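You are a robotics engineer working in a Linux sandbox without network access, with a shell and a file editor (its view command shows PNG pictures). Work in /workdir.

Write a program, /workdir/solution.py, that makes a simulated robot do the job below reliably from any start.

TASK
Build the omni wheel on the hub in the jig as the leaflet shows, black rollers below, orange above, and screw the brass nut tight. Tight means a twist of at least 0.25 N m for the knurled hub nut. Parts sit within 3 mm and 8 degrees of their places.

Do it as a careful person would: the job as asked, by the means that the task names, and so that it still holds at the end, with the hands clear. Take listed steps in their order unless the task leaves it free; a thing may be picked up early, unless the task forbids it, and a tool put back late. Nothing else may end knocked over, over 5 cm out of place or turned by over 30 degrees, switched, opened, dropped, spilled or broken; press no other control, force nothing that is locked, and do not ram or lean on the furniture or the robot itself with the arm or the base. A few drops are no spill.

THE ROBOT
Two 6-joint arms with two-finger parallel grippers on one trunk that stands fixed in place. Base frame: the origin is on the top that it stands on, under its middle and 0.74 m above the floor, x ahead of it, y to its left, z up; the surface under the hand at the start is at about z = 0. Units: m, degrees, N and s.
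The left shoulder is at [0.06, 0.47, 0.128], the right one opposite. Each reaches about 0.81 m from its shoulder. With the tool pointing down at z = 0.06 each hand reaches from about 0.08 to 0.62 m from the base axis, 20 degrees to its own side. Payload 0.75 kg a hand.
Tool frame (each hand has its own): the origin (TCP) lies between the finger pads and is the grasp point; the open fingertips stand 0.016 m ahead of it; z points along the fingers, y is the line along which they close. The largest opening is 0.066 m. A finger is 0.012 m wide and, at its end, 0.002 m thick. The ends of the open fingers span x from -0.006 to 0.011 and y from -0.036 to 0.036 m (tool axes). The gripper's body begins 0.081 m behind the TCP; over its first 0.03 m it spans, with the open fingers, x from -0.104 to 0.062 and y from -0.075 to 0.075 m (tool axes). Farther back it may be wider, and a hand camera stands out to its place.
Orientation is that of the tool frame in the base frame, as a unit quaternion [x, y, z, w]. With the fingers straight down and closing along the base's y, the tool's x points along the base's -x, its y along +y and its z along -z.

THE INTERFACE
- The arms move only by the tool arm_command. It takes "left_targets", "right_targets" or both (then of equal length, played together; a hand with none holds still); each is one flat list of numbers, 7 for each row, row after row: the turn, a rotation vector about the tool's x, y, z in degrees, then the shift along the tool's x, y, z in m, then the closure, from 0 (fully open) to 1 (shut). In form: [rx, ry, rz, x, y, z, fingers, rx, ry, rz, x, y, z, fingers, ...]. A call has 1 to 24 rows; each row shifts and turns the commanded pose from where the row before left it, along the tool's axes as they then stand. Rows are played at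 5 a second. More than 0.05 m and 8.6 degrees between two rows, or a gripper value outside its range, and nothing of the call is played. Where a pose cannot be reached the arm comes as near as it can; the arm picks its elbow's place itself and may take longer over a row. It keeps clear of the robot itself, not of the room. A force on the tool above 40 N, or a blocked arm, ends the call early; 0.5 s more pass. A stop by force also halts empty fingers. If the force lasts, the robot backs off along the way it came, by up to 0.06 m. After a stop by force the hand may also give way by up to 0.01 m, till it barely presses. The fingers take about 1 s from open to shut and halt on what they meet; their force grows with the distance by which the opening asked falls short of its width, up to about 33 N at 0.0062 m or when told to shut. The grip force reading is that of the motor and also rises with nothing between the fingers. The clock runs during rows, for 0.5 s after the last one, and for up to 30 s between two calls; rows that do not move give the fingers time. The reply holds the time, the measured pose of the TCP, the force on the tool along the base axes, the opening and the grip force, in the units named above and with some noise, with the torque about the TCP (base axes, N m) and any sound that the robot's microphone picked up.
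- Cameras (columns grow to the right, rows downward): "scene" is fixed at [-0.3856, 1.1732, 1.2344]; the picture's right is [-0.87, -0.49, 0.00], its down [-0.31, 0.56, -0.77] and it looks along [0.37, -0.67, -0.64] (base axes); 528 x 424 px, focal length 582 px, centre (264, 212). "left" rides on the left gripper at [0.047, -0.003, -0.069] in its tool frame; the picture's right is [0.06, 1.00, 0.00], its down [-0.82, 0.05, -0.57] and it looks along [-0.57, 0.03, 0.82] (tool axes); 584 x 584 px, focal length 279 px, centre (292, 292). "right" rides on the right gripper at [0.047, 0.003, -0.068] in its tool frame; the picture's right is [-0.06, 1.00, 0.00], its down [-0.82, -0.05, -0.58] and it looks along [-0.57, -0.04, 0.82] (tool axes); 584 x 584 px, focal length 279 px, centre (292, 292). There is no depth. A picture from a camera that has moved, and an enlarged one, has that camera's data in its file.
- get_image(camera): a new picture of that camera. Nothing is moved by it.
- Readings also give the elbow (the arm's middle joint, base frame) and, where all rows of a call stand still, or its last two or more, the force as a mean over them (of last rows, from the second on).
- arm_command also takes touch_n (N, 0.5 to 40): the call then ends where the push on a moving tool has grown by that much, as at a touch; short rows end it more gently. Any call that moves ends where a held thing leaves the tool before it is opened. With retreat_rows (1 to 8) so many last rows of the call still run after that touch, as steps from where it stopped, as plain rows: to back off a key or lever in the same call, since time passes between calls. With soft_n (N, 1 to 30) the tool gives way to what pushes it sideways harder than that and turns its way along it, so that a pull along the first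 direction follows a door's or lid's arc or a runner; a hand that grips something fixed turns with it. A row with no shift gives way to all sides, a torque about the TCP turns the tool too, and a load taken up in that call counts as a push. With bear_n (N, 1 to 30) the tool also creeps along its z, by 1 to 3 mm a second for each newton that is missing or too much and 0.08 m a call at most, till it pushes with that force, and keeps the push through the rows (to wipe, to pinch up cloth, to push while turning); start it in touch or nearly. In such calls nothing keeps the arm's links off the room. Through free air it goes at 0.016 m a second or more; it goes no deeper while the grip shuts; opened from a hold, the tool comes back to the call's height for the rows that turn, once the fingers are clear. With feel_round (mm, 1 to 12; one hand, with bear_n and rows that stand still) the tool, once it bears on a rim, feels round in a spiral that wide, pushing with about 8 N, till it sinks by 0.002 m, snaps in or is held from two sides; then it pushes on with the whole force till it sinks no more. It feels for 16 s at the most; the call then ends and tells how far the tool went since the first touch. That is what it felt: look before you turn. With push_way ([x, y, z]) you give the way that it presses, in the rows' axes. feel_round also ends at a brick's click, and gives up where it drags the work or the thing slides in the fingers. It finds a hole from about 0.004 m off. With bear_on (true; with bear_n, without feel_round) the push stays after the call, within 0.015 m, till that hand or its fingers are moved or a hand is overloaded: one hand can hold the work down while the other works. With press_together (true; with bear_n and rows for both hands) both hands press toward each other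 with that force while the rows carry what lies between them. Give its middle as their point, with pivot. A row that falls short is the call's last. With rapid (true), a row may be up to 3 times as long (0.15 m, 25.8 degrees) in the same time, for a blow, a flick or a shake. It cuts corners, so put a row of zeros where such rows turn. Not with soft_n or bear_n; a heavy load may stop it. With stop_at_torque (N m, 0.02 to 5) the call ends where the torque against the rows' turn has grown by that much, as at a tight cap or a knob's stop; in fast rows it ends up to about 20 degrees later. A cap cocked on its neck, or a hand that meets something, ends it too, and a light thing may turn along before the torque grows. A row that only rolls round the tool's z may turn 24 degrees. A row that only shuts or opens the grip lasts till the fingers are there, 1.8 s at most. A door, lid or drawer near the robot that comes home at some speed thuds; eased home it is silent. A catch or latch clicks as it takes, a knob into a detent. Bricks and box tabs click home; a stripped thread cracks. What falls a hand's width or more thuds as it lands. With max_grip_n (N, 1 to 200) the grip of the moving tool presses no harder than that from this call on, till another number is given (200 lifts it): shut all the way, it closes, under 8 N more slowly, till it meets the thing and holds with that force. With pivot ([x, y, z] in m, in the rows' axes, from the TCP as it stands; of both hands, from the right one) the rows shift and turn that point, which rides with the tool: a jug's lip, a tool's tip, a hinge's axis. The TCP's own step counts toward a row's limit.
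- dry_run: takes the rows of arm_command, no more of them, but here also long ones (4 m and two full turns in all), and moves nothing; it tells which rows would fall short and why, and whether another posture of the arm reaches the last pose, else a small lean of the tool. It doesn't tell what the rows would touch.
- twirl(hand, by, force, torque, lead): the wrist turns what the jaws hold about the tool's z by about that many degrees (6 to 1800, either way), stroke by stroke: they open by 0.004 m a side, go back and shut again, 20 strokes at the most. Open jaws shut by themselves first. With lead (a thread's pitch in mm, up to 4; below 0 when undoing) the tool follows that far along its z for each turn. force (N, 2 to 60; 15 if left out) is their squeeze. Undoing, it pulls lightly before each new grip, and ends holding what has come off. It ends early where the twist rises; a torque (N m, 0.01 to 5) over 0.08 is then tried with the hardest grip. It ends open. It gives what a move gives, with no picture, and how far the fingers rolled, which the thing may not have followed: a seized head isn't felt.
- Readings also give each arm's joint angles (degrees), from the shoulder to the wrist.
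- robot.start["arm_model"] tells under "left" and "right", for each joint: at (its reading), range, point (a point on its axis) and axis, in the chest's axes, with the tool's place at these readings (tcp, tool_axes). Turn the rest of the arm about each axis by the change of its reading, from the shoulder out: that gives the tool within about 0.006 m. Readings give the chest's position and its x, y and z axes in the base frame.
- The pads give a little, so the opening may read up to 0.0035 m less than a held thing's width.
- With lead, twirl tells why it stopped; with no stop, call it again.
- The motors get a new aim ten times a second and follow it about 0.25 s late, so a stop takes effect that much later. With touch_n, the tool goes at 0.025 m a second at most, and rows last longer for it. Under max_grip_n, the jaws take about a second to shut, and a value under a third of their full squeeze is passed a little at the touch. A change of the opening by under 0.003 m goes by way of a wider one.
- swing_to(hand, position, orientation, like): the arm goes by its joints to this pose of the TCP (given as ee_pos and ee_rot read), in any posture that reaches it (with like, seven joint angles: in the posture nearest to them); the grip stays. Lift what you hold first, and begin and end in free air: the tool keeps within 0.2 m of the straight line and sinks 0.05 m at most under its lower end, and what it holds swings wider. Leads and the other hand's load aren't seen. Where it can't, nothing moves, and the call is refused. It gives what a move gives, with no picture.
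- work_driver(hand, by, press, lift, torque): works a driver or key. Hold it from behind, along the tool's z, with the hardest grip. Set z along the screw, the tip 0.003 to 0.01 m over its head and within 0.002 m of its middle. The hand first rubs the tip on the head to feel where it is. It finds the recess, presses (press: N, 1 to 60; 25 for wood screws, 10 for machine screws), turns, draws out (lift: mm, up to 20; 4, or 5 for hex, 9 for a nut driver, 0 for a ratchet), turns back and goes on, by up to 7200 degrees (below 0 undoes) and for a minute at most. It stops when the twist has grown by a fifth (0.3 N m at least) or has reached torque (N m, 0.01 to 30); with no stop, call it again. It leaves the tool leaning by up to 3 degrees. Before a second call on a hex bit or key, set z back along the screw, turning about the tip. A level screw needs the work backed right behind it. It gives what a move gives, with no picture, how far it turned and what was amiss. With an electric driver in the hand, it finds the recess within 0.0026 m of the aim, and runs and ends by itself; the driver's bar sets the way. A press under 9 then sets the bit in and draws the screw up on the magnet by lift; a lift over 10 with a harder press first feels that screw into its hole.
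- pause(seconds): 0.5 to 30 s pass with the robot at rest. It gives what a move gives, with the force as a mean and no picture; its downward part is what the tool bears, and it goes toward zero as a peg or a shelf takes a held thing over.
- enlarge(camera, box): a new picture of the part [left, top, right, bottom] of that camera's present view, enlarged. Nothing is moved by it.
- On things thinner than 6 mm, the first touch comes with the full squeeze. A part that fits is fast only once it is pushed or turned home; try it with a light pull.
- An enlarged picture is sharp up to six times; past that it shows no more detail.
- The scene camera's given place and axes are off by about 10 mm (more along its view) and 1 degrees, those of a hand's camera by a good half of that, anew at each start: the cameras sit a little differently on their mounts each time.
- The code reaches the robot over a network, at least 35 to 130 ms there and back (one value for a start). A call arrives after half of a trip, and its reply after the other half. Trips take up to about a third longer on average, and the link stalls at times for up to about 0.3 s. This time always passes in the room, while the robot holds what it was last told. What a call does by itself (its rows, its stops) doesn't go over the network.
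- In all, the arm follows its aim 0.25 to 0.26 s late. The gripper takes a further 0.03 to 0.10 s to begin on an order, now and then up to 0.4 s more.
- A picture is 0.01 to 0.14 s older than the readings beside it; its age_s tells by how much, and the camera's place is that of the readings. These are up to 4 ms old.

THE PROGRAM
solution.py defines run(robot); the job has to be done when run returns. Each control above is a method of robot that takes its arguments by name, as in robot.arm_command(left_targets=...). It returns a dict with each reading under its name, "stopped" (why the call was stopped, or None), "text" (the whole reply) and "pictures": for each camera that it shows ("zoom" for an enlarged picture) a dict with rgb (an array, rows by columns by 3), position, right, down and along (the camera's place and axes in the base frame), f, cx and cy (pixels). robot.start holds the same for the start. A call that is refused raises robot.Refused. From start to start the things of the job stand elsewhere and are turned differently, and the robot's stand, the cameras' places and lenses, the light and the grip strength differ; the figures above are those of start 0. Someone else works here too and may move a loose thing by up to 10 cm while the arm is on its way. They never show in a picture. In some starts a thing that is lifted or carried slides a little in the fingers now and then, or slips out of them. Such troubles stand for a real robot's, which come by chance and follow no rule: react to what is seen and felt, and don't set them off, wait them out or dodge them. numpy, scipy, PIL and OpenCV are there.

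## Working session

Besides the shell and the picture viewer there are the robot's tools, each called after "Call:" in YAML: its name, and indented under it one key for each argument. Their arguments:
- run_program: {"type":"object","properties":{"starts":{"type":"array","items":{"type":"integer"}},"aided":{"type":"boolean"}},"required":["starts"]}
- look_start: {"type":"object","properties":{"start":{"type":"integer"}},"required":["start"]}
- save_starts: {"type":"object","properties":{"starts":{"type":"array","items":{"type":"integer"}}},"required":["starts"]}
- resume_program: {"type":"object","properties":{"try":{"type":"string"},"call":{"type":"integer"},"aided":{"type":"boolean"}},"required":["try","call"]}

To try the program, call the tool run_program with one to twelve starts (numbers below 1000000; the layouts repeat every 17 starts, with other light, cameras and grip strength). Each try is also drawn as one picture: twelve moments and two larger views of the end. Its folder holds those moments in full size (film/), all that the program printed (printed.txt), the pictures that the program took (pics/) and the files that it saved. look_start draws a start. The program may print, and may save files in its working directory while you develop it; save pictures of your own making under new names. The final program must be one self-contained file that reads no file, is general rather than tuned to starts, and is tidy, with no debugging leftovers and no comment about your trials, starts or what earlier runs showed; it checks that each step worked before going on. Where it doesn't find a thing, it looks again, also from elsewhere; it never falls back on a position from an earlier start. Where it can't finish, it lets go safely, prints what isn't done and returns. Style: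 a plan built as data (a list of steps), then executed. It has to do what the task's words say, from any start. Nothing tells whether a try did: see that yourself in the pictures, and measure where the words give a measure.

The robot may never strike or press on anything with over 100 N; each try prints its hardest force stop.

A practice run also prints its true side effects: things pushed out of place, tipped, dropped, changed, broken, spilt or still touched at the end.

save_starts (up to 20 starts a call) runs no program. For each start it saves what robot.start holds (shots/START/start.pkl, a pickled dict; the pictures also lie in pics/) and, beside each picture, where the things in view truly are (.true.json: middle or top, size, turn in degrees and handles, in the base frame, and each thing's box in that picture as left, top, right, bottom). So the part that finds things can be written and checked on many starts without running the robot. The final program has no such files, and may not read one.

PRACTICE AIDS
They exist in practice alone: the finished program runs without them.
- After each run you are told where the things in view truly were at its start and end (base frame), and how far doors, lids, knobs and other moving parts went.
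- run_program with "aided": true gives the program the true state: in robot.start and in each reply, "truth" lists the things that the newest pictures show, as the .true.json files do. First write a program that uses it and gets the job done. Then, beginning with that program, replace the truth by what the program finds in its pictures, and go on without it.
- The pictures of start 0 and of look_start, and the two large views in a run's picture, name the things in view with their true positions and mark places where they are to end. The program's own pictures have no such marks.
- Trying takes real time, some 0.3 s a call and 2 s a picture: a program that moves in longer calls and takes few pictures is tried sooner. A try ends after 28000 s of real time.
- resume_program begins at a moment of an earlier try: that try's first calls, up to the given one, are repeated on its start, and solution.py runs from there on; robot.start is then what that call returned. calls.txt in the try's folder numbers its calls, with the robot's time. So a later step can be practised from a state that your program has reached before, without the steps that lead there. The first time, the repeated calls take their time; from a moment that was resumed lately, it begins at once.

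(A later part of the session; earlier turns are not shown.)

```bash
cd /workdir; cat src/e_kin.py src/f_arm.py src/g_sight.py
```

```text
# ---------------------------------------------------------------- the arms

class Chain:
    """Kinematics of one arm, from the model that the robot gives."""

    def __init__(self, model, chest):
        self.used = [k for k, (low, high) in enumerate(model["range"]) if high > low]
        self.zero = np.radians(np.array(model["at"])[self.used])
        self.limits = np.radians(np.array(model["range"])[self.used])
        self.points = apply(chest, np.array(model["point"])[self.used])
        self.axes = unit(np.array(model["axis"])[self.used]) @ chest[:3, :3].T
        tool = Rotation.from_matrix(np.array(model["tool_axes"]).T).as_matrix()
        self.tool = chest @ pose(tool, model["tcp"])
        self.shoulder, elbow, wrist = self.points[[1, 2, 4]]
        self.span, self.hand = norm(elbow - self.shoulder) + norm(wrist - elbow), norm(self.tool[:3, 3] - wrist)

    def forward(self, q):
        """Tool pose, and each joint's point and axis."""
        rot, pos = np.eye(3), np.zeros(3)
        points, axes = np.empty((6, 3)), np.empty((6, 3))
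        for k in range(6):
            points[k], axes[k] = rot @ self.points[k] + pos, rot @ self.axes[k]
            rot = rot @ cv2.Rodrigues(self.axes[k] * (q[k] - self.zero[k]))[0]
            pos = points[k] - rot @ self.points[k]
        return pose(rot, pos) @ self.tool, points, axes

    def jacobian(self, q):
        T, points, axes = self.forward(q)
        return T, np.vstack([np.cross(axes, T[:3, 3] - points).T, axes.T])

    def inverse(self, target, q):
        """Joint angles near `q` that give the pose, or None. Joint limits are not applied."""
        q = np.array(q, float)
        for _ in range(40):
            T, jac = self.jacobian(q)
            miss = np.concatenate([target[:3, 3] - T[:3, 3], cv2.Rodrigues(target[:3, :3] @ T[:3, :3].T)[0][:, 0]])
            if norm(miss) < 1e-6:
                return q
            step = np.linalg.solve(jac.T @ jac + 1e-6 * np.eye(6), jac.T @ miss)
            q += step * min(1.0, 0.5 / np.abs(step).max())
            q[2] = max(q[2], 0.02)
        return None

    def slack(self, q):
        """Degrees from the nearest joint limit."""
        if q is None:
            return -90.0
        return float(np.degrees(np.minimum(q - self.limits[:, 0], self.limits[:, 1] - q).min()))


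class Trouble(Exception):
    """A step did not work as planned."""


class Stopped(Trouble):
    """The robot ended a move early."""


FULL_OPENING = 66 * MM
DOWN = np.diag([-1.0, 1.0, -1.0])

# Degrees by which a joint's aim has to lead the joint while it turns forward (first row) or backward:
# a fixed part, and a part for each metre of lever that the hand's weight has about the joint.
LEAD_FIXED = np.array([[0.17, 0.26, -0.18, 0.15, 0.3, 0.25], [-0.17, 0.25, -0.85, -0.15, -0.25, -0.25]])
LEAD_BY_LEVER = np.array([[0, 1.1, 0, 0, 3.3, 0], [0, 4.4, 0, 0, 2.0, 0]])


class Arm:
    """One arm. Poses are true poses of the tool: the readings, corrected by the calibration."""

    def __init__(self, robot, side):
        start = robot.start
        self.robot, self.side = robot, side
        self.sign = 1 if side == "left" else -1
        self.chain = Chain(start["arm_model"][side], pose(np.array(start["chest axes"]).T, start["chest position"]))
        self.offsets, self.base = np.zeros(6), np.zeros(3)
        self.take(start)
        self.lens = Picture(start["pictures"][side])
        self.stated_mount = inv(self.read) @ self.lens.stated
        self.mount = self.stated_mount.copy()
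        self.clockwise = np.sign(self.chain.axes[5] @ self.chain.tool[:3, 2])
        self.closure = 0.0
        self.aim = self.q.copy()
        self.parked = self.solve(self.outward(5 * self.sign, 0.22, 0.24))

    def take(self, reply):
        """Keep the readings of a reply."""
        side = self.side
        self.read = pose(Rotation.from_quat(reply[side + "_ee_rot"]).as_matrix(), reply[side + "_ee_pos"])
        listed = np.radians(np.array(reply[side + "_joint angles"])[self.chain.used])
        solved = self.chain.inverse(self.read, listed)
        self.q = listed if solved is None else solved
        self.opening, self.torque = float(reply[side + "_opening"]), np.array(reply[side + "_torque"])
        self.reply = reply

    def at(self, q):
        return shift(*self.base) @ self.chain.forward(q + self.offsets)[0]

    @property
    def tool(self):
        return self.at(self.q)

    def facing(self, point):
        """Heading from the shoulder to a point."""
        return heading(np.asarray(point)[:2] - self.chain.shoulder[:2])

    def distance(self, point):
        return norm(np.asarray(point)[:2] - self.chain.shoulder[:2])

    def outward(self, azimuth, radius, z, lean=0.0, roll=0.0):
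        """A pose given about the shoulder, with the fingers leaning outward."""
        around = turn(EZ, azimuth)
        place = around @ [radius, 0, z] + self.chain.shoulder * (1, 1, 0)
        return pose(around @ turn(EY, -lean) @ turn(EZ, roll) @ DOWN, place)

    def solve(self, T, near=None):
        """Joint readings that put the tool at a pose, or None."""
        if near is None:
            azimuth = self.facing(T[:3, 3])
            roll = heading(-T[:3, 0]) - azimuth
            near = np.radians([-self.sign * azimuth, 10, 80, 0, 80, self.sign * wrap(roll)])
        q = self.chain.inverse(shift(*-self.base) @ T, near + self.offsets)
        return None if q is None else q - self.offsets

    def drawn_in(self, T):
        """A pose, brought toward the shoulder if the arm is too short for it."""
        wrist = apply(T, (0, 0, -self.chain.hand)) - self.chain.shoulder - self.base
        excess = norm(wrist[:2]) - np.sqrt(max((0.998 * self.chain.span) ** 2 - wrist[2] ** 2, 0.0))
        return shift(*-np.clip(excess, 0, 20 * MM) * unit(wrist[:2])) @ T

    def leads(self, q):
        return np.radians(LEAD_FIXED + LEAD_BY_LEVER * self.chain.jacobian(q)[1][2])

    def resting(self, q):
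        """The aim under which the joints stay at `q` with their friction unloaded."""
        return q + self.leads(q).mean(0)

    def swing(self, q):
        """Go to joint angles through free air; afterwards the commanded pose is known exactly."""
        forward, backward = self.leads(q)
        share = np.clip(0.5 + np.degrees(q - self.q), 0, 1)
        aim = q + share * forward + (1 - share) * backward
        T = self.chain.forward(aim)[0]
        like = np.zeros(7)
        like[self.chain.used] = np.degrees(aim)
        try:
            self.take(self.robot.swing_to(hand=self.side, position=T[:3, 3].tolist(), like=like.tolist(),
                                          orientation=Rotation.from_matrix(T[:3, :3]).as_quat().tolist()))
            self.aim = aim
            self.check_stop()
        except self.robot.Refused:
            self.play([aim])
        if np.abs(self.q - q).max() > np.radians(5):
            raise Trouble("the %s arm did not get to its pose" % self.side)

    def check_stop(self):
        if self.reply["stopped"]:
            self.aim = self.q.copy()
            raise Stopped("the %s arm was stopped: %s" % (self.side, self.reply["stopped"]))

    def play(self, aims, **options):
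        """Send joint aims as rows."""
        path = [self.aim]
        for aim in aims:
            speeds = [self.chain.jacobian(q)[1] @ (aim - path[-1]) for q in np.linspace(path[-1], aim, 3)]
            count = int(max(max(norm(v[:3]) / 0.04, np.degrees(norm(v[3:])) / 7) for v in speeds)) + 1
            path += list(np.linspace(path[-1], aim, count + 1)[1:])
        poses = [self.chain.forward(q)[0] for q in path]
        steps = np.array([untwist(inv(a) @ b) for a, b in zip(poses, poses[1:])])
        rows = np.column_stack([np.degrees(steps[:, 3:]), steps[:, :3], np.full(len(steps), self.closure)])
        for part in np.array_split(np.arange(len(rows)), (len(rows) + 23) // 24):
            try:
                self.take(self.robot.arm_command(**{self.side + "_targets": rows[part].ravel().tolist()}, **options))
            except self.robot.Refused as refusal:
                raise Trouble("a move of the %s arm was refused: %s" % (self.side, refusal))
            self.aim = path[part[-1] + 1]
            self.check_stop()

    def follow(self, path, extra=0.0):
        """Run along joint angles, each aim set ahead by the joint's friction, and come to rest at the end."""
        mark, way, aims = self.q.copy(), np.zeros(6), []
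        for q, ahead in zip(path, path[1:] + path[-1:]):
            moving = np.abs(ahead - mark) > np.radians(0.04)
            way = np.where(moving, np.sign(ahead - mark), way)
            mark = np.where(moving, q, mark)
            forward, backward = self.leads(q)
            aims.append(mark + (forward + backward) / 2 + way * ((forward - backward) / 2 + extra))
        self.play(aims + aims[-1:] + [aims[-1] - way * (0.75 * (forward - backward) / 2 + extra)])

    def move(self, *poses, step=6 * MM):
        """Go through poses along straight lines."""
        path, q, start = [], self.q, self.tool
        for T in map(self.drawn_in, poses):
            whole = untwist(inv(start) @ T)
            count = int(max(norm(whole[:3]) / step, np.degrees(norm(whole[3:])) / 4)) + 1
            for part in np.arange(1, count + 1) / count:
                q = self.solve(start @ twist(part * whole), q)
                if self.chain.slack(q) < 1:
                    raise Trouble("the %s arm cannot reach the pose" % self.side)
                path.append(q)
            start = T
        self.follow(path)

    def roll(self, degrees, sink=0.0, **options):
        """Turn the hand about its fingers, clockwise as the wrist sees it, while it sinks."""
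        change = self.solve(shift(z=-sink) @ self.tool, self.q) - self.q
        change[5] = self.clockwise * np.radians(degrees)
        self.play([self.aim + change], **options)

    def back_off(self, distance):
        """Draw the fingers back, and make the commanded pose known again."""
        if distance:
            self.move(self.tool @ shift(z=-distance), step=10 * MM)
        self.swing(self.q)

    def grip(self, opening):
        closure = float(np.clip(1 - opening / FULL_OPENING, 0, 1))
        if abs(closure - self.closure) > 0.01:
            self.closure = closure
            self.play([self.aim] * 2)


# ---------------------------------------------------------------- finding things

CELL = 3 * MM
TABLE_X, TABLE_Y = np.arange(-0.12, 0.75, CELL), np.arange(-0.75, 0.87, CELL)
TABLE = np.stack(np.meshgrid(TABLE_X, TABLE_Y, indexing="ij"), -1)
ROLLERS, PLATES = ("black", "orange"), ("blue", "white", "green")


@dataclass
class Looks:
    """How to find one kind of thing: where its colour shows, how big it is, and which turns to try."""
    height: float
    radius: float
    fill: float
    rest: float
    period: float
    turns: int
    score: float


LOOKS = {
    "jig": Looks(10 * MM, 40 * MM, 0.45, 0.0, 180, 18, 0.55),
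    "blue": Looks(10 * MM, 70 * MM, 0.3, 0.0, 60, 8, 0.55),
    "white": Looks(20 * MM, 70 * MM, 0.35, 0.0, 60, 8, 0.5),
    "green": Looks(10 * MM, 70 * MM, 0.3, 0.0, 60, 8, 0.55),
    "black": Looks(15 * MM, 12 * MM, 0.4, ROLLER_RADIUS, 180, 10, 0.55),
    "orange": Looks(15 * MM, 12 * MM, 0.4, ROLLER_RADIUS, 180, 10, 0.55),
    "nut": Looks(10 * MM, 20 * MM, 0.15, 0.0, 360, 1, 0.55),
}


def table_colour(samples):
    """The table's colour among log colours: the coolest large patch that is neither dark nor vivid."""
    light, warm, green = samples.mean(1), samples[:, 0] - samples[:, 2], samples @ (-0.5, 1, -0.5)
    dull = (light > np.percentile(light, 80) - 0.7) & (warm > -0.6) & (green < 0.2)
    if dull.sum() > 20:
        samples = samples[dull & (np.abs(warm - np.percentile(warm[dull], 15, method="nearest")) < 0.09)]
    return np.median(samples, 0)


class View(Picture):
    """A picture from a hand's camera, with the fingers masked out."""

    def __init__(self, data, arm):
        super().__init__(data)
        self.arm, self.q, self.opening = arm, arm.q, arm.opening
        self._colours = None

    def mask_fingers(self):
        mask = np.zeros(self.blind.shape, np.uint8)
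        for corners in finger_corners(self.opening):
            hull = cv2.convexHull(np.int32(self.pixels(apply(inv(self.arm.mount), corners))))
            cv2.fillConvexPoly(mask, hull, 1)
            cv2.polylines(mask, [hull], True, 1, int(2 * (2 + 0.006 * self.f)))
        self.blind = mask > 0
        return self

    @property
    def camera(self):
        return self.arm.at(self.q) @ self.arm.mount

    def local(self, T):
        return inv(self.camera) @ T

    def from_above(self, image, height):
        """An image laid on the table's grid at a height, and which cells the picture shows from near by."""
        back, eye = inv(self.camera), self.camera[:3, 3]
        lens = np.array([[self.f, 0, self.centre[0]], [0, self.f, self.centre[1]], [0, 0, 1]])
        plane = np.column_stack([back[:3, 1] * CELL, back[:3, 0] * CELL, apply(back, (*TABLE[0, 0], height))])
        laid, shown = (cv2.warpPerspective(layer.astype(np.float32), lens @ plane, TABLE.shape[1::-1],
                                           flags=cv2.INTER_LINEAR | cv2.WARP_INVERSE_MAP) for layer in (image, ~self.blind))
        x, y, z = TABLE_X[:, None] - eye[0], TABLE_Y[None] - eye[1], height - eye[2]
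        ahead = x * back[2, 0] + y * back[2, 1] + z * back[2, 2]
        return laid, (shown > 0.99) & (ahead > 0.03) & (x * x + y * y + z * z < 0.5 ** 2)

    def colours(self):
        """Masks of each kind's colour, judged against the colour of the table."""
        if self._colours is None:
            log = np.log(cv2.GaussianBlur(self.rgb.astype(np.float32), (0, 0), 1.0) + 8)
            laid, shown = self.from_above(log, 0.0)
            samples = laid[shown & (TABLE[..., 0] > 0.08) & (TABLE[..., 0] < 0.5) & (np.abs(TABLE[..., 1]) < 0.6)]
            samples = samples if len(samples) > 200 else log[~self.blind]
            r, g, b = np.moveaxis(log - table_colour(samples), 2, 0)
            light, warm, green = (r + g + b) / 3, r - b, g - (r + b) / 2
            plain = (warm < 0.5) & (np.abs(green) < 0.12)
            self._colours = {
                "table": (np.abs(warm) < 0.09) & (np.abs(green) < 0.05) & (light > -0.8),
                "wood": (warm > 0.5) & (r - g < 0.55) & (light > -0.6),
                "paper": plain & (warm > 0.08) & (light > -0.25),
                "jig": plain & ((warm > 0.1) | (light < -0.7)),
                "blue": (warm < -0.25) & (green < 0.15),
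                "white": plain & ((warm > 0.08) | (light > 0.3)) & (light > -0.7),
                "green": (green > 0.25) & (warm < 0.3),
                "black": plain & (warm > -0.05) & (light < -0.45),
                "orange": (warm > 0.7) & (r - g > 0.55),
                "nut": (warm > 0.4) & (r - g < 0.55) & (green > 0.06),
            }
        return self._colours


def patch_sum(image, radius):
    size = 2 * int(round(0.88 * radius / CELL)) + 1
    return cv2.boxFilter(image.astype(np.float32), -1, (size, size), normalize=False)


def colour_spots(view, kind, floor=0.0):
    """Places on the table where a patch of the kind's colour and size shows, the likeliest first."""
    looks = LOOKS[kind]
    colour, shown = view.from_above(view.colours()[kind], floor + looks.height)
    radii = looks.radius + millimetres([0, 14, 26])
    (inner, near, far), areas = ([patch_sum(layer, r) for r in radii] for layer in (colour * shown, shown))
    match = inner / max(areas[0].max(), 1) - (far - near) / np.maximum(areas[2] - areas[1], 1)
    spots = []
    while match.max() > looks.fill and len(spots) < (12 if kind in ROLLERS else 3):
        row, col = np.unravel_index(match.argmax(), match.shape)
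        spots.append(TABLE[row, col])
        cv2.circle(match, (int(col), int(row)), int(1.6 * looks.radius / CELL), 0, -1)
    return spots


def lying_spread(kind, T):
    """How far a part that lies on the table may be from its expected pose T in the camera's frame."""
    height = 4 if norm(T[:3, 3]) < 0.2 else 1
    return spread(8, 8, height, 0.1, 12, 15) if kind in ROLLERS else spread(8, 8, height, 1.5, 1.5, 8)


def has_colour(view, kind, T):
    """Whether a roller that was fitted at T is of its kind's colour. Other parts are told by their shapes."""
    if kind not in ROLLERS:
        return True
    pixels = view.pixels(apply(T, SKINS[kind] * 0.55))
    pixels = pixels[view.shows(pixels)]
    return len(pixels) > 0 and view.read(view.colours()[kind].astype(np.float32), pixels[None]).mean() > 0.5


def fit_at(view, kind, spot, rough=False, floor=0.0):
    """Fit a thing of a kind that lies near a spot on the table. `rough`: the arm isn't calibrated yet."""
    looks, shape = LOOKS[kind], SHAPES[kind]
    guesses = []
    for scale in (0.92, 1.0, 1.08) if rough else (1.0,):
        for yaw in np.arange(looks.turns) * looks.period / looks.turns:
            T = view.local(pose(turn(EZ, yaw), (*spot, floor + looks.rest)))
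            guesses.append(slide(view, shape, pose(T[:3, :3], scale * T[:3, 3]), max(10 * MM, 0.5 * looks.radius)))
    guesses.sort(key=lambda guess: -guess.score)
    sigma = spread(20, 20, 20, 4, 4, 10) if rough else lying_spread(kind, guesses[0].T)
    fits = [refine(view, shape, guess.T, sigma, 3 * MM) for guess in guesses[:3 if looks.turns > 1 else 1]]
    fit = refine(view, shape, max(fits, key=lambda fit: fit.score).T, sigma, 1.5 * MM)
    return fit_lying(view, kind, fit.T, 3 * MM) if kind in ROLLERS and 0.4 < fit.score < 0.7 else fit


def fit_again(view, shape, T, sigma, reach, covers=()):
    """Fit a shape that is expected at T in the camera's frame, give or take `reach`."""
    guesses = T, slide(view, shape, T, reach, covers).T
    fits = [refine(view, shape, guess, sigma, 2 * MM, covers, T) for guess in guesses]
    return refine(view, shape, max(fits, key=lambda fit: fit.score).T, sigma, 1 * MM, covers, T)


def best_fit(view, shape, guesses, sigma, covers=(), enough=0.7):
    """Fit a shape from one guess (pose, reach) after another, until it fits well enough."""
    best = None
    for T, reach in guesses:
        fit = fit_again(view, shape, T, sigma, reach, covers)
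        best = fit if best is None or fit.score > best.score else best
        if best.score > enough:
            break
    return best


def fit_lying(view, kind, T, reach, covers=()):
    """Fit a loose part that is expected at T. A roller may have one end up on something."""
    turns = [(0, 0), (0, 15), (0, -15), (20, 0), (-20, 0)][:None if kind in ROLLERS else 1]
    guesses = [(T @ spin(EZ, yaw) @ spin(EY, tilt), reach) for tilt, yaw in turns]
    return best_fit(view, SHAPES[kind], guesses, lying_spread(kind, T), covers)


def in_view(view, kind, T, covers=()):
    """The share of a thing's edges that lies in the picture and clear of the fingers and the covers."""
    points = SHAPES[kind].edges(inv(T)[:3, 3])[0]
    seen = apply(T, points[::len(points) // 60 + 1])
    shown = view.shows(view.pixels(seen)) & (seen[:, 2] > 0.02)
    for cover, place in covers:
        shown &= ~cover.hides(apply(inv(place), seen), inv(place)[:3, 3])
    return float(shown.mean())


def detect(view, kind, rough=False):
    """The best fit of a plate or the jig in a view, or None."""
    fits = [fit_at(view, kind, spot, rough) for spot in colour_spots(view, kind)[:2]]
    fits = [fit for fit in fits if fit.score > LOOKS[kind].score and in_view(view, kind, fit.T) > 0.6]
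    return max(fits, key=lambda fit: fit.score, default=None)


# ---------------------------------------------------------------- calibration

def fit_fingers(view, opening):
    """The tool's pose in the camera's frame, from the fingertips."""
    shape, prior, sigma = finger_edges(opening), inv(view.arm.stated_mount), spread(10, 10, 10, 0.7, 0.7, 0.7)
    guesses = [slide(view, shape, pose(prior[:3, :3], scale * prior[:3, 3]), 20 * MM)
               for scale in np.arange(0.72, 1.3, 0.035)]
    guesses.sort(key=lambda guess: -guess.score)
    fits = [refine(view, shape, guess.T, sigma, 2 * MM, prior=prior) for guess in guesses[:4]]
    return refine(view, shape, max(fits, key=lambda fit: fit.score).T, sigma, 1 * MM, prior=prior)


def sight(views, kinds, rough=False):
    """All (view, kind, fit) sightings of some kinds."""
    sightings = [(view, kind, detect(view, kind, rough)) for view in views for kind in kinds]
    return [sighting for sighting in sightings if sighting[2]]


def turned_like(sighting, jig):
    """A sighting of the jig, given a half turn if that makes it agree with a pose of the jig."""
    view, kind, fit = sighting
    if (view.camera @ fit.T)[:3, 0] @ jig[:3, 0] < 0:
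        flip = np.diag([-1, -1, 1, -1, -1, 1])
        fit = Fit(fit.T @ spin(EZ, 180), fit.score, fit.count, flip @ fit.info @ flip)
    return view, kind, fit


def upright(T, z=0.0):
    """A pose set level, at a height."""
    return pose(turn(EZ, heading(T[:3, 0])), (T[0, 3], T[1, 3], z))


def calibrate(arms, sightings, jig):
    """Joint offsets and camera mounts of the arms, and the jig's pose, from (view, kind, fit) sightings.

    The fingers are fixed to the tool, the jig stands still, and plates lie flat on the table.
    """
    floors = [spread(0.2, 0.2, 0.5, 0.4, 0.4, 0.4) if kind == "fingers" else spread(0.3, 0.3, 0.5, 0.1, 0.1, 0.1) for _, kind, _ in sightings]
    parts = [[2, 3, 4] if kind in PLATES else list(range(6)) for _, kind, _ in sightings]
    weights = [np.linalg.cholesky(np.linalg.inv((np.linalg.inv(fit.info + np.eye(6)) + np.diag(floor**2))[np.ix_(part, part)])).T
               for (_, _, fit), part, floor in zip(sightings, parts, floors)]
    scales = np.concatenate([np.radians(np.full(6, 1.2)), spread(8, 8, 8, 0.6, 0.6, 0.6), millimetres([1, 1, 1])])

    def settle(values):
        for arm, own in zip(arms, values[3:].reshape(len(arms), -1) * scales):
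            arm.offsets, arm.mount, arm.base = own[:6], arm.stated_mount @ twist(own[6:12]), own[12:]
        return jig @ pose(turn(EZ, values[2]), (values[0] * 0.01, values[1] * 0.01, 0))

    def misses(values):
        hub, out = settle(values), [values[3:]]
        for (view, kind, fit), part, weight in zip(sightings, parts, weights):
            seen = (view.arm.mount if kind == "fingers" else view.camera) @ fit.T
            expected = np.eye(4) if kind == "fingers" else hub if kind == "jig" else upright(seen)
            out.append(weight @ untwist(inv(seen) @ expected)[part])
        return np.concatenate(out)

    values = np.zeros(3 + len(scales) * len(arms))
    for loss, scale in (("soft_l1", 3.0), ("cauchy", 2.5)):
        values = least_squares(misses, values, loss=loss, f_scale=scale, max_nfev=40).x
    return settle(values)
```

```bash
cd /workdir; cat src/h_world.py src/i_plan.py
```

```text
# ---------------------------------------------------------------- what stands on the table

LOOSE_KINDS = (*PLATES, *ROLLERS, "nut")
BOARD_TOP, JIG_FOOT_TOP = 8.3 * MM, 5.6 * MM
LEAFLET_SLOPE, LEAFLET_HEIGHT = 2.1, 0.27


@dataclass(eq=False)
class Thing:
    kind: str
    T: np.ndarray
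    score: float = 1.0
    seen_from: float = 1.0
    failures: list = field(default_factory=list)

    @property
    def place(self):
        return self.T[:3, 3]


def cell_of(point):
    return tuple(int(np.clip(round((v - axis[0]) / CELL), 0, len(axis) - 1)) for v, axis in zip(point, (TABLE_X, TABLE_Y)))


def above_table(kind, T):
    return shift(z=max(0.0, LOOKS[kind].rest - 1 * MM - T[2, 3])) @ T


def large_patches(mask, area):
    """The convex hulls of a mask's large patches."""
    mask = cv2.morphologyEx(mask.astype(np.uint8), cv2.MORPH_OPEN, np.ones((3, 3), np.uint8))
    hulls = np.zeros_like(mask)
    for outline in cv2.findContours(mask, cv2.RETR_EXTERNAL, cv2.CHAIN_APPROX_SIMPLE)[0]:
        if cv2.contourArea(outline) * CELL ** 2 > area:
            cv2.fillConvexPoly(hulls, cv2.convexHull(outline), 1)
    return hulls > 0


def column(centre, profile):
    return Lathe(millimetres(profile), []).skin()[::3] + (centre[0], centre[1], 0.0)


def cylinder_gap(points, radius, low, high):
    return np.maximum(np.hypot(points[:, 0], points[:, 1]) - radius, np.maximum(low - points[:, 2], points[:, 2] - high))


class World:
    """The loose parts, the parts that are built in (the jig first), and everything else that is in the way."""

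    def __init__(self, jig, views, arms):
        self.loose, self.built = [], [Thing("jig", jig)]
        self.map_table(views, arms)
        for view in views:
            self.note(view)

    @property
    def hub(self):
        return self.built[0].T

    def map_table(self, views, arms):
        """Where the table is, and points on the boards, the leaflets, the post and the arms' feet."""
        names = ("table", "wood", "paper")
        votes, seen = np.zeros((*TABLE.shape[:2], len(names))), np.zeros(TABLE.shape[:2])
        for view in views:
            laid, shown = view.from_above(np.dstack([view.colours()[name] for name in names]), 0.0)
            votes += laid * shown[..., None]
            seen += shown
        table, wood, paper = np.moveaxis(votes, 2, 0) / np.maximum(seen, 1)
        self.ground = cv2.morphologyEx(np.uint8(table > 0.3), cv2.MORPH_CLOSE, np.ones((55, 55), np.uint8)) > 0
        self.board = large_patches(wood > 0.5, 0.004)
        self.board_points = lifted(TABLE[::2, ::2][self.board[::2, ::2]], BOARD_TOP)

        outside = (TABLE[..., 0] > self.hub[0, 3] + 0.12) | (TABLE[..., 1] > 0.56)
        leaflets = np.maximum.accumulate(large_patches(outside & (table < 0.15) & (paper > 0.4), 0.003), axis=0)
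        height = np.minimum(np.cumsum(leaflets, axis=0) * CELL * LEAFLET_SLOPE, LEAFLET_HEIGHT)
        rim = leaflets & (cv2.erode(np.uint8(leaflets), np.ones((3, 3), np.uint8)) == 0)
        points = [np.dstack([TABLE, height])[::2, ::4][leaflets[::2, ::4]]]
        points += [lifted(TABLE[rim & (height > z)][::3], z) for z in np.arange(0, LEAFLET_HEIGHT, 0.015)]
        points.append(column((0, 0), [(0, 55), (60, 55), (80, 35), (450, 35)]))
        points += [column(arm.chain.shoulder, [(0, 104), (20, 104), (22, 66), (80, 66), (85, 56), (170, 56)]) for arm in arms]
        self.fixed = np.vstack(points)

        self.barred = leaflets | (np.abs(TABLE[..., 1]) > 0.68)
        for centre, radius in [((0, 0), 0.06)] + [(arm.chain.shoulder[:2], 0.1) for arm in arms]:
            self.barred |= np.linalg.norm(TABLE - centre, axis=2) < radius

    def floor(self, spot):
        """The height of what lies flat on the table at a spot."""
        if (np.abs(apply(inv(self.hub), (*spot[:2], 0))[:2]) < (0.06, 0.035)).all():
            return JIG_FOOT_TOP
        return BOARD_TOP if self.board[cell_of(spot)] else 0.0

    def obstacles(self, near=None, without=None, extra=()):
        """Points that the hand must keep off, and points on boards and loose rollers, which it may brush."""
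        hard, soft = [self.fixed], [self.board_points]
        for thing in [*self.loose, *self.built, *extra]:
            if thing is not without:
                (soft if thing.kind in ROLLERS and thing in self.loose else hard).append(apply(thing.T, SKINS[thing.kind]))
        sets = np.vstack(hard), np.vstack(soft)
        if near is None:
            return sets
        return [points[np.linalg.norm(points[:, :2] - near[:2], axis=1) < 0.09 + np.minimum(1.5 * points[:, 2], 0.15)]
                for points in sets]

    def of_kind(self, kind):
        return [thing for thing in self.loose if thing.kind == kind]

    def missing(self, kind):
        """How many parts of a kind are neither built in nor known to lie anywhere."""
        return (6 if kind in ROLLERS else 1) - sum(thing.kind == kind for thing in self.loose + self.built)

    def on_wheel(self, place):
        return norm(place[:2] - self.hub[:2, 3]) < RIM + 5 * MM

    def on_hub(self, place):
        return norm(place[:2] - self.hub[:2, 3]) < 10 * MM

    def caught(self, kind, T):
        """Whether a plate is down on the hub's hexagon, or the nut on its thread."""
        return kind not in ROLLERS and self.on_hub(T[:3, 3]) and T[2, 3] < (STUD_TOP if kind == "nut" else HEX_TOP - 4 * MM)

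    def filled(self, seat):
        return any(norm(thing.place - seat[:3, 3]) < 5 * MM for thing in self.built[1:])

    def reluctance(self, thing, arm, grip):
        """The cost of a choice: sure sightings and untried grips come first, and above all what lies on the wheel."""
        failed = sum(15 if one is arm and tried is grip else 3 for one, tried in thing.failures)
        return failed + 30 * max(0, 0.75 - thing.score) - 40 * self.on_wheel(thing.place)

    def top_plate(self):
        return [thing for thing in self.built if thing.kind in ("jig", *PLATES)][-1]

    def covers(self, view, without=None):
        return [(SHAPES[thing.kind], view.local(thing.T)) for thing in self.built if thing is not without]

    def note(self, view):
        """Bring the loose parts up to date from a wide view."""
        eye, covers = view.camera[:3, 3], self.covers(view)
        for thing in list(self.loose):
            T, distance = view.local(thing.T), norm(thing.place - eye)
            enough = 0.45 if thing.kind in PLATES else 0.7
            if distance < max(thing.seen_from, 0.22) and in_view(view, thing.kind, T, covers) > enough:
                fit = fit_lying(view, thing.kind, T, 10 * MM, covers)
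                if fit.score > LOOKS[thing.kind].score and has_colour(view, thing.kind, fit.T):
                    thing.T, thing.score, thing.seen_from = above_table(thing.kind, view.camera @ fit.T), fit.score, distance
                else:
                    self.loose.remove(thing)
        plate = self.top_plate()
        deck = plate.place[2] + SKINS[plate.kind][:, 2].max()
        for kind in LOOSE_KINDS:
            if self.missing(kind) > 0 or any(thing.score < 0.7 for thing in self.of_kind(kind)):
                for spot in colour_spots(view, kind):
                    self.consider(view, kind, spot, self.floor(spot), covers)
            if self.missing(kind) > 0 and plate.kind in PLATES and kind not in PLATES:
                for spot in filter(self.on_wheel, colour_spots(view, kind, deck - 6 * MM)):
                    self.consider(view, kind, spot, deck - 6 * MM, covers[:1])

    def consider(self, view, kind, spot, floor, covers):
        """Add what shows at a spot to the loose parts, if it is new and fits well."""
        eye, looks = view.camera[:3, 3], LOOKS[kind]

        def known(place, apart):
            return any(norm(np.cross(unit(place - eye), thing.place - eye)) < apart
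                       for thing in self.loose + self.built if thing.kind == kind)

        if self.barred[cell_of(spot)] or known(np.array([*spot, floor + looks.height]), looks.radius + 4 * MM):
            return
        if in_view(view, kind, view.local(shift(*spot, floor + looks.rest)), covers) < 0.6:
            return
        fit = fit_at(view, kind, spot, floor=floor)
        T = above_table(kind, view.camera @ fit.T)
        on_plate = any(norm(thing.place[:2] - T[:2, 3]) < RIM for thing in self.loose if thing.kind in PLATES)
        if fit.score < looks.score + (0.25 if on_plate else 0.1) or known(T[:3, 3], 1.4 * looks.radius):
            return
        if in_view(view, kind, fit.T, covers) > 0.6 and has_colour(view, kind, fit.T):
            self.loose.append(Thing(kind, T, fit.score, norm(T[:3, 3] - eye)))


# ---------------------------------------------------------------- room for the hand

HAND_BOXES = millimetres([[(-117, -81, -230), (75, 81, -73)], [(22, -28, -110), (75, 28, -55)]])
FINGER = millimetres([(-78, -30, 30, 40), (-55, -26, 25, 28), (-45, -25, 23, 26), (-33, -19, 21, 25),
                      (-12, -11.1, 14.3, 13.6), (15.5, -1.2, 8.8, 1.4)])
# The robot keeps the fingers out of these balls (x, y, z, radius) at the right arm's foot, mirrored at the left's.
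FOOT_BALLS = millimetres([(33, -24, 54, 81), (38, 27, 54, 75), (-19, 30, 54, 84)])


def hand_gap(T, opening, points):
    """How far the hand stays from the points and from the table."""
    local = apply(inv(T), points)
    x, side, z = local[:, 0], np.abs(local[:, 1]) - opening / 2, local[:, 2]
    low, high, thick = (np.interp(z, FINGER[:, 0], FINGER[:, k]) for k in (1, 2, 3))
    gaps = [np.maximum.reduce([low - x, x - high, -side, side - thick, z - FINGER[-1, 0], FINGER[0, 0] - z])]
    gaps += [np.maximum(low - local, local - high).max(1) for low, high in HAND_BOXES]
    tips = apply(T, [(x, y * (opening / 2 + FINGER[-1, 3]), FINGER[-1, 0]) for x in FINGER[-1, 1:3] for y in (1, -1)])
    return float(min(np.min(gaps, initial=1.0), tips[:, 2].min()))


def foot_gap(arm, T, opening):
    """How far the fingers stay from the balls at the arm's foot, on their way in to a pose."""
    corners = np.array([(x, side * (opening / 2 + thick), z - back) for z, *edges, thick in FINGER
                        for x in edges for side in (1, -1) for back in millimetres([0, 15, 30, 50])])
    commanded = arm.chain.forward(arm.resting(arm.solve(T)))[0]
    points = (apply(commanded, corners) - arm.chain.shoulder * (1, 1, 0)) * (1, -arm.sign, 1)
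    return float((np.linalg.norm(points[:, None] - FOOT_BALLS[:, :3], axis=2) - FOOT_BALLS[:, 3]).min())


def load_gap(kind, T, points):
    """How far a part at T stays from the table and from the points."""
    skin = SKINS[kind]
    if kind in ROLLERS:
        gaps = cylinder_gap(apply(inv(T @ spin(EY, 90)), points), ROLLER_RADIUS, skin[:, 0].min(), skin[:, 0].max())
    else:
        local = apply(inv(T), points)
        gaps = cylinder_gap(local, np.hypot(skin[:, 0], skin[:, 1]).max(), 0.0, skin[:, 2].max())
    return float(min(np.min(gaps, initial=1.0), apply(T, skin)[:, 2].min()))


# ---------------------------------------------------------------- choosing arm, grip and route

HOVER, LIFT = 50 * MM, 45 * MM
ROOM, GREATEST_RISK = 20 * MM, 0.6


@dataclass
class Handling:
    """How to hold one kind of part. `grips` are tool poses in its frame; `twins` are turns that leave it the same.

    `odd_grips` only serve to move it on the table. All come with costs.
    """
    width: float
    grips: list
    twins: list
    odd_grips: tuple = ()

    @property
    def all_grips(self):
        return [*self.grips, *self.odd_grips]


def grip_at(point, pitch, pad):
    """The tool pose that has the pads' point `pad` (x, z) on `point`, pitched about the line of closing."""
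    return shift(*millimetres(point)) @ spin(EY, pitch) @ pose(DOWN) @ shift(-pad[0] * MM, 0, -pad[1] * MM)


def plate_handling(spoke, height):
    grips = [(0.5 * abs(pitch - 8), spin(EZ, spoke) @ grip_at((43, 0, height), pitch, (3.2, 11)))
             for pitch in (8, 13, 3, 18)]
    return Handling(15 * MM, grips, [(0, spin(EZ, 60 * k)) for k in range(6)])


ROLLER_HANDLING = Handling(
    2 * ROLLER_RADIUS,
    [(0.4 * abs(pitch), grip_at((0, 0, 0), pitch, (3.5, 9))) for pitch in (0, 8, -8, 16, -16, 24, -24)],
    [(0.6 * abs(lean), spin(EZ, flip) @ spin(EX, lean)) for lean in (0, 6, -6, 12, -12, 18, -18) for flip in (0, 180)],
    tuple((0.4 * pitch + 4, grip_at((8, 0, 0), pitch, (3.5, 9))) for pitch in (20, 32)))

HANDLING = {
    "blue": plate_handling(30, 7.5),
    "white": plate_handling(0, 21),
    "green": plate_handling(0, 7.5),
    "black": ROLLER_HANDLING,
    "orange": ROLLER_HANDLING,
    "nut": Handling(41.4 * MM, [(0, grip_at((0, 0, 7.5), 0, (0, 11)))], [(0, spin(EZ, 20 * k)) for k in range(18)],
                    tuple((abs(pitch), grip_at((0, 0, 7.5), pitch, (0, 11))) for pitch in (10, -10, 20, -20))),
}


def headroom(kind, seat):
    """The height over its seat to which a part is carried."""
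    return 32 * MM if kind in ROLLERS else STUD_TOP + 24 * MM - seat[2, 3]


@dataclass
class Stance:
    """How an arm holds a part at some place: its pose, turned to suit, the tool's, and the shift that lifts it clear."""
    cost: float
    part: np.ndarray
    tool: np.ndarray
    opening: float
    rise: np.ndarray


@dataclass
class Job:
    """One part to be carried by one arm, to its seat or else to a better place on the table.

    `grip` is the tool's pose in the part's frame as planned, `held` as measured.
    """
    cost: float
    thing: Thing
    arm: Arm
    grip: np.ndarray
    take: Stance
    put: Stance
    to_seat: bool = True
    held: np.ndarray = None


def strain(arm, poses):
    """The cost of the arm's postures at these tool poses; infinite where it cannot take one."""
    q, cost = None, 0.0
    for T in poses:
        wrist = apply(T, (0, 0, -arm.chain.hand)) - arm.chain.shoulder
        q = arm.solve(T, q) if norm(wrist) < arm.chain.span else None
        if arm.chain.slack(q) < 4 or q[2] < np.radians(18):
            return np.inf
        elbow, roll = np.degrees(q[[2, 5]])
        cost = max(cost, 0.4 * (40 - elbow), 0.8 * (elbow - 149), 0.5 * (18 - arm.chain.slack(q)), 0.03 * abs(roll))
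    return cost


def stance(arm, kind, T, grip, obstacles, height, spares, bound=np.inf):
    """The cheapest stance under `bound` for a part at T, with room to open by one of `spares` and to back off.

    The part is lifted straight up by `height`; beside the arm's foot it is drawn out along the fingers.
    """
    handling, (hard, soft), best = HANDLING[kind], obstacles, None
    for cost, twin in handling.twins:
        tool = T @ twin @ grip
        if cost >= bound or tool[2, 2] > -0.82:
            continue
        by_foot = arm.distance(tool[:3, 3]) < 0.21
        rise = -HOVER * tool[:3, 2] if by_foot else height * EZ
        way, ends = [tool @ shift(z=-back) for back in millimetres([0, 6, 20])], [tool @ shift(z=-HOVER), shift(*rise) @ tool]
        cost += strain(arm, [tool, *ends])
        for narrowness, spare in enumerate(spares):
            if cost + 3 * narrowness < bound:
                opening = handling.width + 2 * spare
                gap, brush = (min(hand_gap(at, opening, points) for at in way) / MM for points in (hard, soft))
                gap = min(gap, *(hand_gap(at, opening, hard) / MM - 5 for at in ends))
                foot = foot_gap(arm, tool, opening) / MM if by_foot else np.inf
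                total = cost + 3 * (narrowness + max(0, 3 - gap) + max(0, 2 - brush) + max(0, 8 - foot))
                if gap > 0.3 and foot > -4 and total < bound:
                    best, bound = Stance(total, T @ twin, tool, opening, rise), total
    return best


def taking(world, arm, thing, grip, bound=np.inf, extra=()):
    """A stance for lifting a loose part. A nut on the stud is never lifted: the hub stands loose in the jig."""
    hard, soft = world.obstacles(thing.place, thing, extra)
    on_hub = world.on_hub(thing.place)
    if on_hub and thing.kind == "nut":
        return None
    if not on_hub and min(load_gap(thing.kind, shift(z=z) @ thing.T, hard) for z in (LIFT / 2, LIFT)) < -1 * MM:
        return None
    height = max(LIFT, headroom(thing.kind, thing.T)) if on_hub else LIFT
    return stance(arm, thing.kind, thing.T, grip, (hard, soft), height, millimetres([6, 3.5]), bound)


def seating(world, arm, kind, seat, grip, extra=()):
    obstacles = world.obstacles(seat[:3, 3], None, extra)
    return stance(arm, kind, seat, grip, obstacles, headroom(kind, seat), millimetres([3]))


def seat_options(world, arms, kind, seat, extra=()):
    """Each arm and grip with which a part can be seated: (cost, arm, grip, stance), the cheapest first."""
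    options = [(cost, arm, grip, seating(world, arm, kind, seat, grip, extra))
               for arm in arms for cost, grip in HANDLING[kind].grips]
    return sorted([(cost + put.cost, arm, grip, put) for cost, arm, grip, put in options if put], key=lambda o: o[0])


def direct_job(world, things, options, bound=np.inf, extra=()):
    """The cheapest job under `bound` that carries one of the things straight to its seat."""
    best = None
    for cost, arm, grip, put in options:
        for thing in things:
            before = cost + world.reluctance(thing, arm, grip)
            take = before < bound and taking(world, arm, thing, grip, bound - before, extra)
            if take:
                bound = before + take.cost
                best = Job(bound, thing, arm, grip, take, put)
    return best


def free_spots(world, thing, arms):
    """A few places in front of the robot with bare table round them for a thing, the handiest for some arms first."""
    blocked = ~world.ground | world.barred | world.board | (TABLE[..., 0] < 0.09)
    blocked |= np.linalg.norm(TABLE - world.hub[:2, 3], axis=2) < RIM + 35 * MM
    for points in world.obstacles(without=thing):
        cells = np.rint((points[:, :2] - TABLE[0, 0]) / CELL).astype(int)
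        blocked[tuple(np.clip(cells, 0, np.array(blocked.shape) - 1).T)] = True
    room = cv2.distanceTransform(np.uint8(~blocked), cv2.DIST_L2, 5) * CELL
    needed = LOOKS[thing.kind].radius + (15 * MM if thing.kind in PLATES else 30 * MM)

    def stretch(spot):
        return max(abs(arm.distance(spot) - 0.4) for arm in arms) + 0.1 * norm(spot - thing.place[:2])

    chosen = []
    for spot in sorted(TABLE[::6, ::6][room[::6, ::6] > needed], key=stretch):
        if len(chosen) < 5 and all(norm(spot - other) > 50 * MM for other in chosen):
            chosen.append(spot)
    return chosen


def relay_job(world, arms, things, options, extra=()):
    """A job that lays one of the things where it can be taken well for one of the seat options."""
    best = None
    for thing in things:
        kind = thing.kind
        takes = [(cost, arm, grip, taking(world, arm, thing, grip))
                 for arm in arms for cost, grip in HANDLING[kind].all_grips]
        takes = [(cost + take.cost + world.reluctance(thing, arm, grip), arm, grip, take)
                 for cost, arm, grip, take in takes if take]
        for cost, arm, grip, take in sorted(takes, key=lambda option: option[0])[:4]:
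            if best and cost + options[0][0] >= best.cost - 3:
                break
            for spot in free_spots(world, thing, (arm, options[0][1])):
                for yaw in (0, 45, 90, 135) if kind in ROLLERS else (0, 30) if kind in PLATES else (0,):
                    laid = Thing(kind, pose(turn(EZ, arm.facing(spot) + yaw), (*spot, LOOKS[kind].rest)))
                    bound = best.cost - cost if best else np.inf
                    put = stance(arm, kind, laid.T, grip, world.obstacles(laid.place, thing), LIFT, millimetres([5]),
                                 bound - options[0][0])
                    onward = put and direct_job(world, [laid], options, bound - put.cost, extra)
                    if onward:
                        best = Job(cost + put.cost + onward.cost, thing, arm, grip, take, put, False)
    return best


def best_job(world, arms, things, options):
    """A job for one of the things: straight to the seat, unless a relay is much easier."""
    direct = direct_job(world, things, options)
    relay = None if direct and direct.cost < 35 else relay_job(world, arms, things, options)
    return relay if relay and (not direct or relay.cost + 10 < direct.cost) else direct


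def raised(arm, q, height):
    """Joint angles with the tool lifted to a height, clear of the arm's foot and drawn in as far as that needs."""
    T = arm.at(q)
    outward = unit((T[:3, 3] - arm.chain.shoulder) * (1, 1, 0))
    for out in max(0.0, 0.26 - arm.distance(T[:3, 3])) - np.arange(0, 0.2, 0.01):
        found = arm.solve(shift(*(out * outward + max(0, height - T[2, 3]) * EZ)) @ T, q)
        if arm.chain.slack(found) > 3 and found[2] > np.radians(18):
            return found
    return q


def waypoints(arm, goal):
    """Postures to pass on the way to a goal: waist, reach and roll of the raised ends, in every mixture."""
    found = []
    for height in (0.1, 0.16, 0.22):
        ends = [raised(arm, q, height) for q in (arm.q, goal)]
        for waist, reach, roll in product(ends + [arm.parked], ends + [arm.parked], ends):
            q = np.concatenate([waist[:1], reach[1:5], roll[5:]])
            if all(np.abs(q - other).max() > 0.01 for other in [arm.q, goal] + found):
                found.append(q)
    return found


def route(world, arm, goal, load=None):
    """Joint angles to swing through to the goal, clear of everything. `load`: kind and grip of a held part."""
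    points = np.vstack(world.obstacles())

    def gap(q):
        T = arm.at(q)
        near = points[(np.linalg.norm(points - T[:3, 3], axis=1) < 0.3) & (points[:, 2] > T[2, 3] - 0.1)]
        return min(hand_gap(T, arm.opening, near), load_gap(load[0], T @ inv(load[1]), near) if load else 1.0)

    def length(a, b):
        return np.degrees(np.abs(b - a) * (1, 1, 1, 0.5, 0.5, 0.2)).max()

    def risk(a, b):
        """The share of its room that a swing gives up. Close by tight ends it cannot have the whole room."""
        count, first, last = int(length(a, b) / 1.5) + 2, gap(a), gap(b)
        worst = 0.0 if b is goal else max(0.0, 0.7 * (1 - last / ROOM))
        for k in range(1, count):
            if worst >= GREATEST_RISK:
                break
            wanted = min(ROOM, *(end - 0.3 * abs(end) + 0.3 * MM * away for end, away in ((first, k), (last, count - k))))
            worst = max(worst, (wanted - gap(a + (b - a) * k / count)) / max(wanted, 5 * MM))
        return worst

    if risk(arm.q, goal) == 0:
        return [goal]
    stops, reached, queue = [arm.q, goal, *waypoints(arm, goal)], set(), [(0.0, 0.0, True, [0])]
    while queue:
        estimate, cost, checked, way = heappop(queue)
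        here = stops[way[-1]]
        if way[-1] in reached:
            continue
        if not checked:
            danger = risk(stops[way[-2]], here)
            if danger < GREATEST_RISK:
                heappush(queue, (estimate + 20 * danger, cost + 20 * danger, True, way))
        elif here is goal:
            return [stops[k] for k in way[1:]]
        else:
            reached.add(way[-1])
            for k, q in enumerate(stops):
                onward = cost + 1 + length(here, q) / 40
                heappush(queue, (onward + (q is not goal) + length(q, goal) / 40, onward, False, way + [k]))
    raise Trouble("there is no clear way for the %s arm" % arm.side)
```

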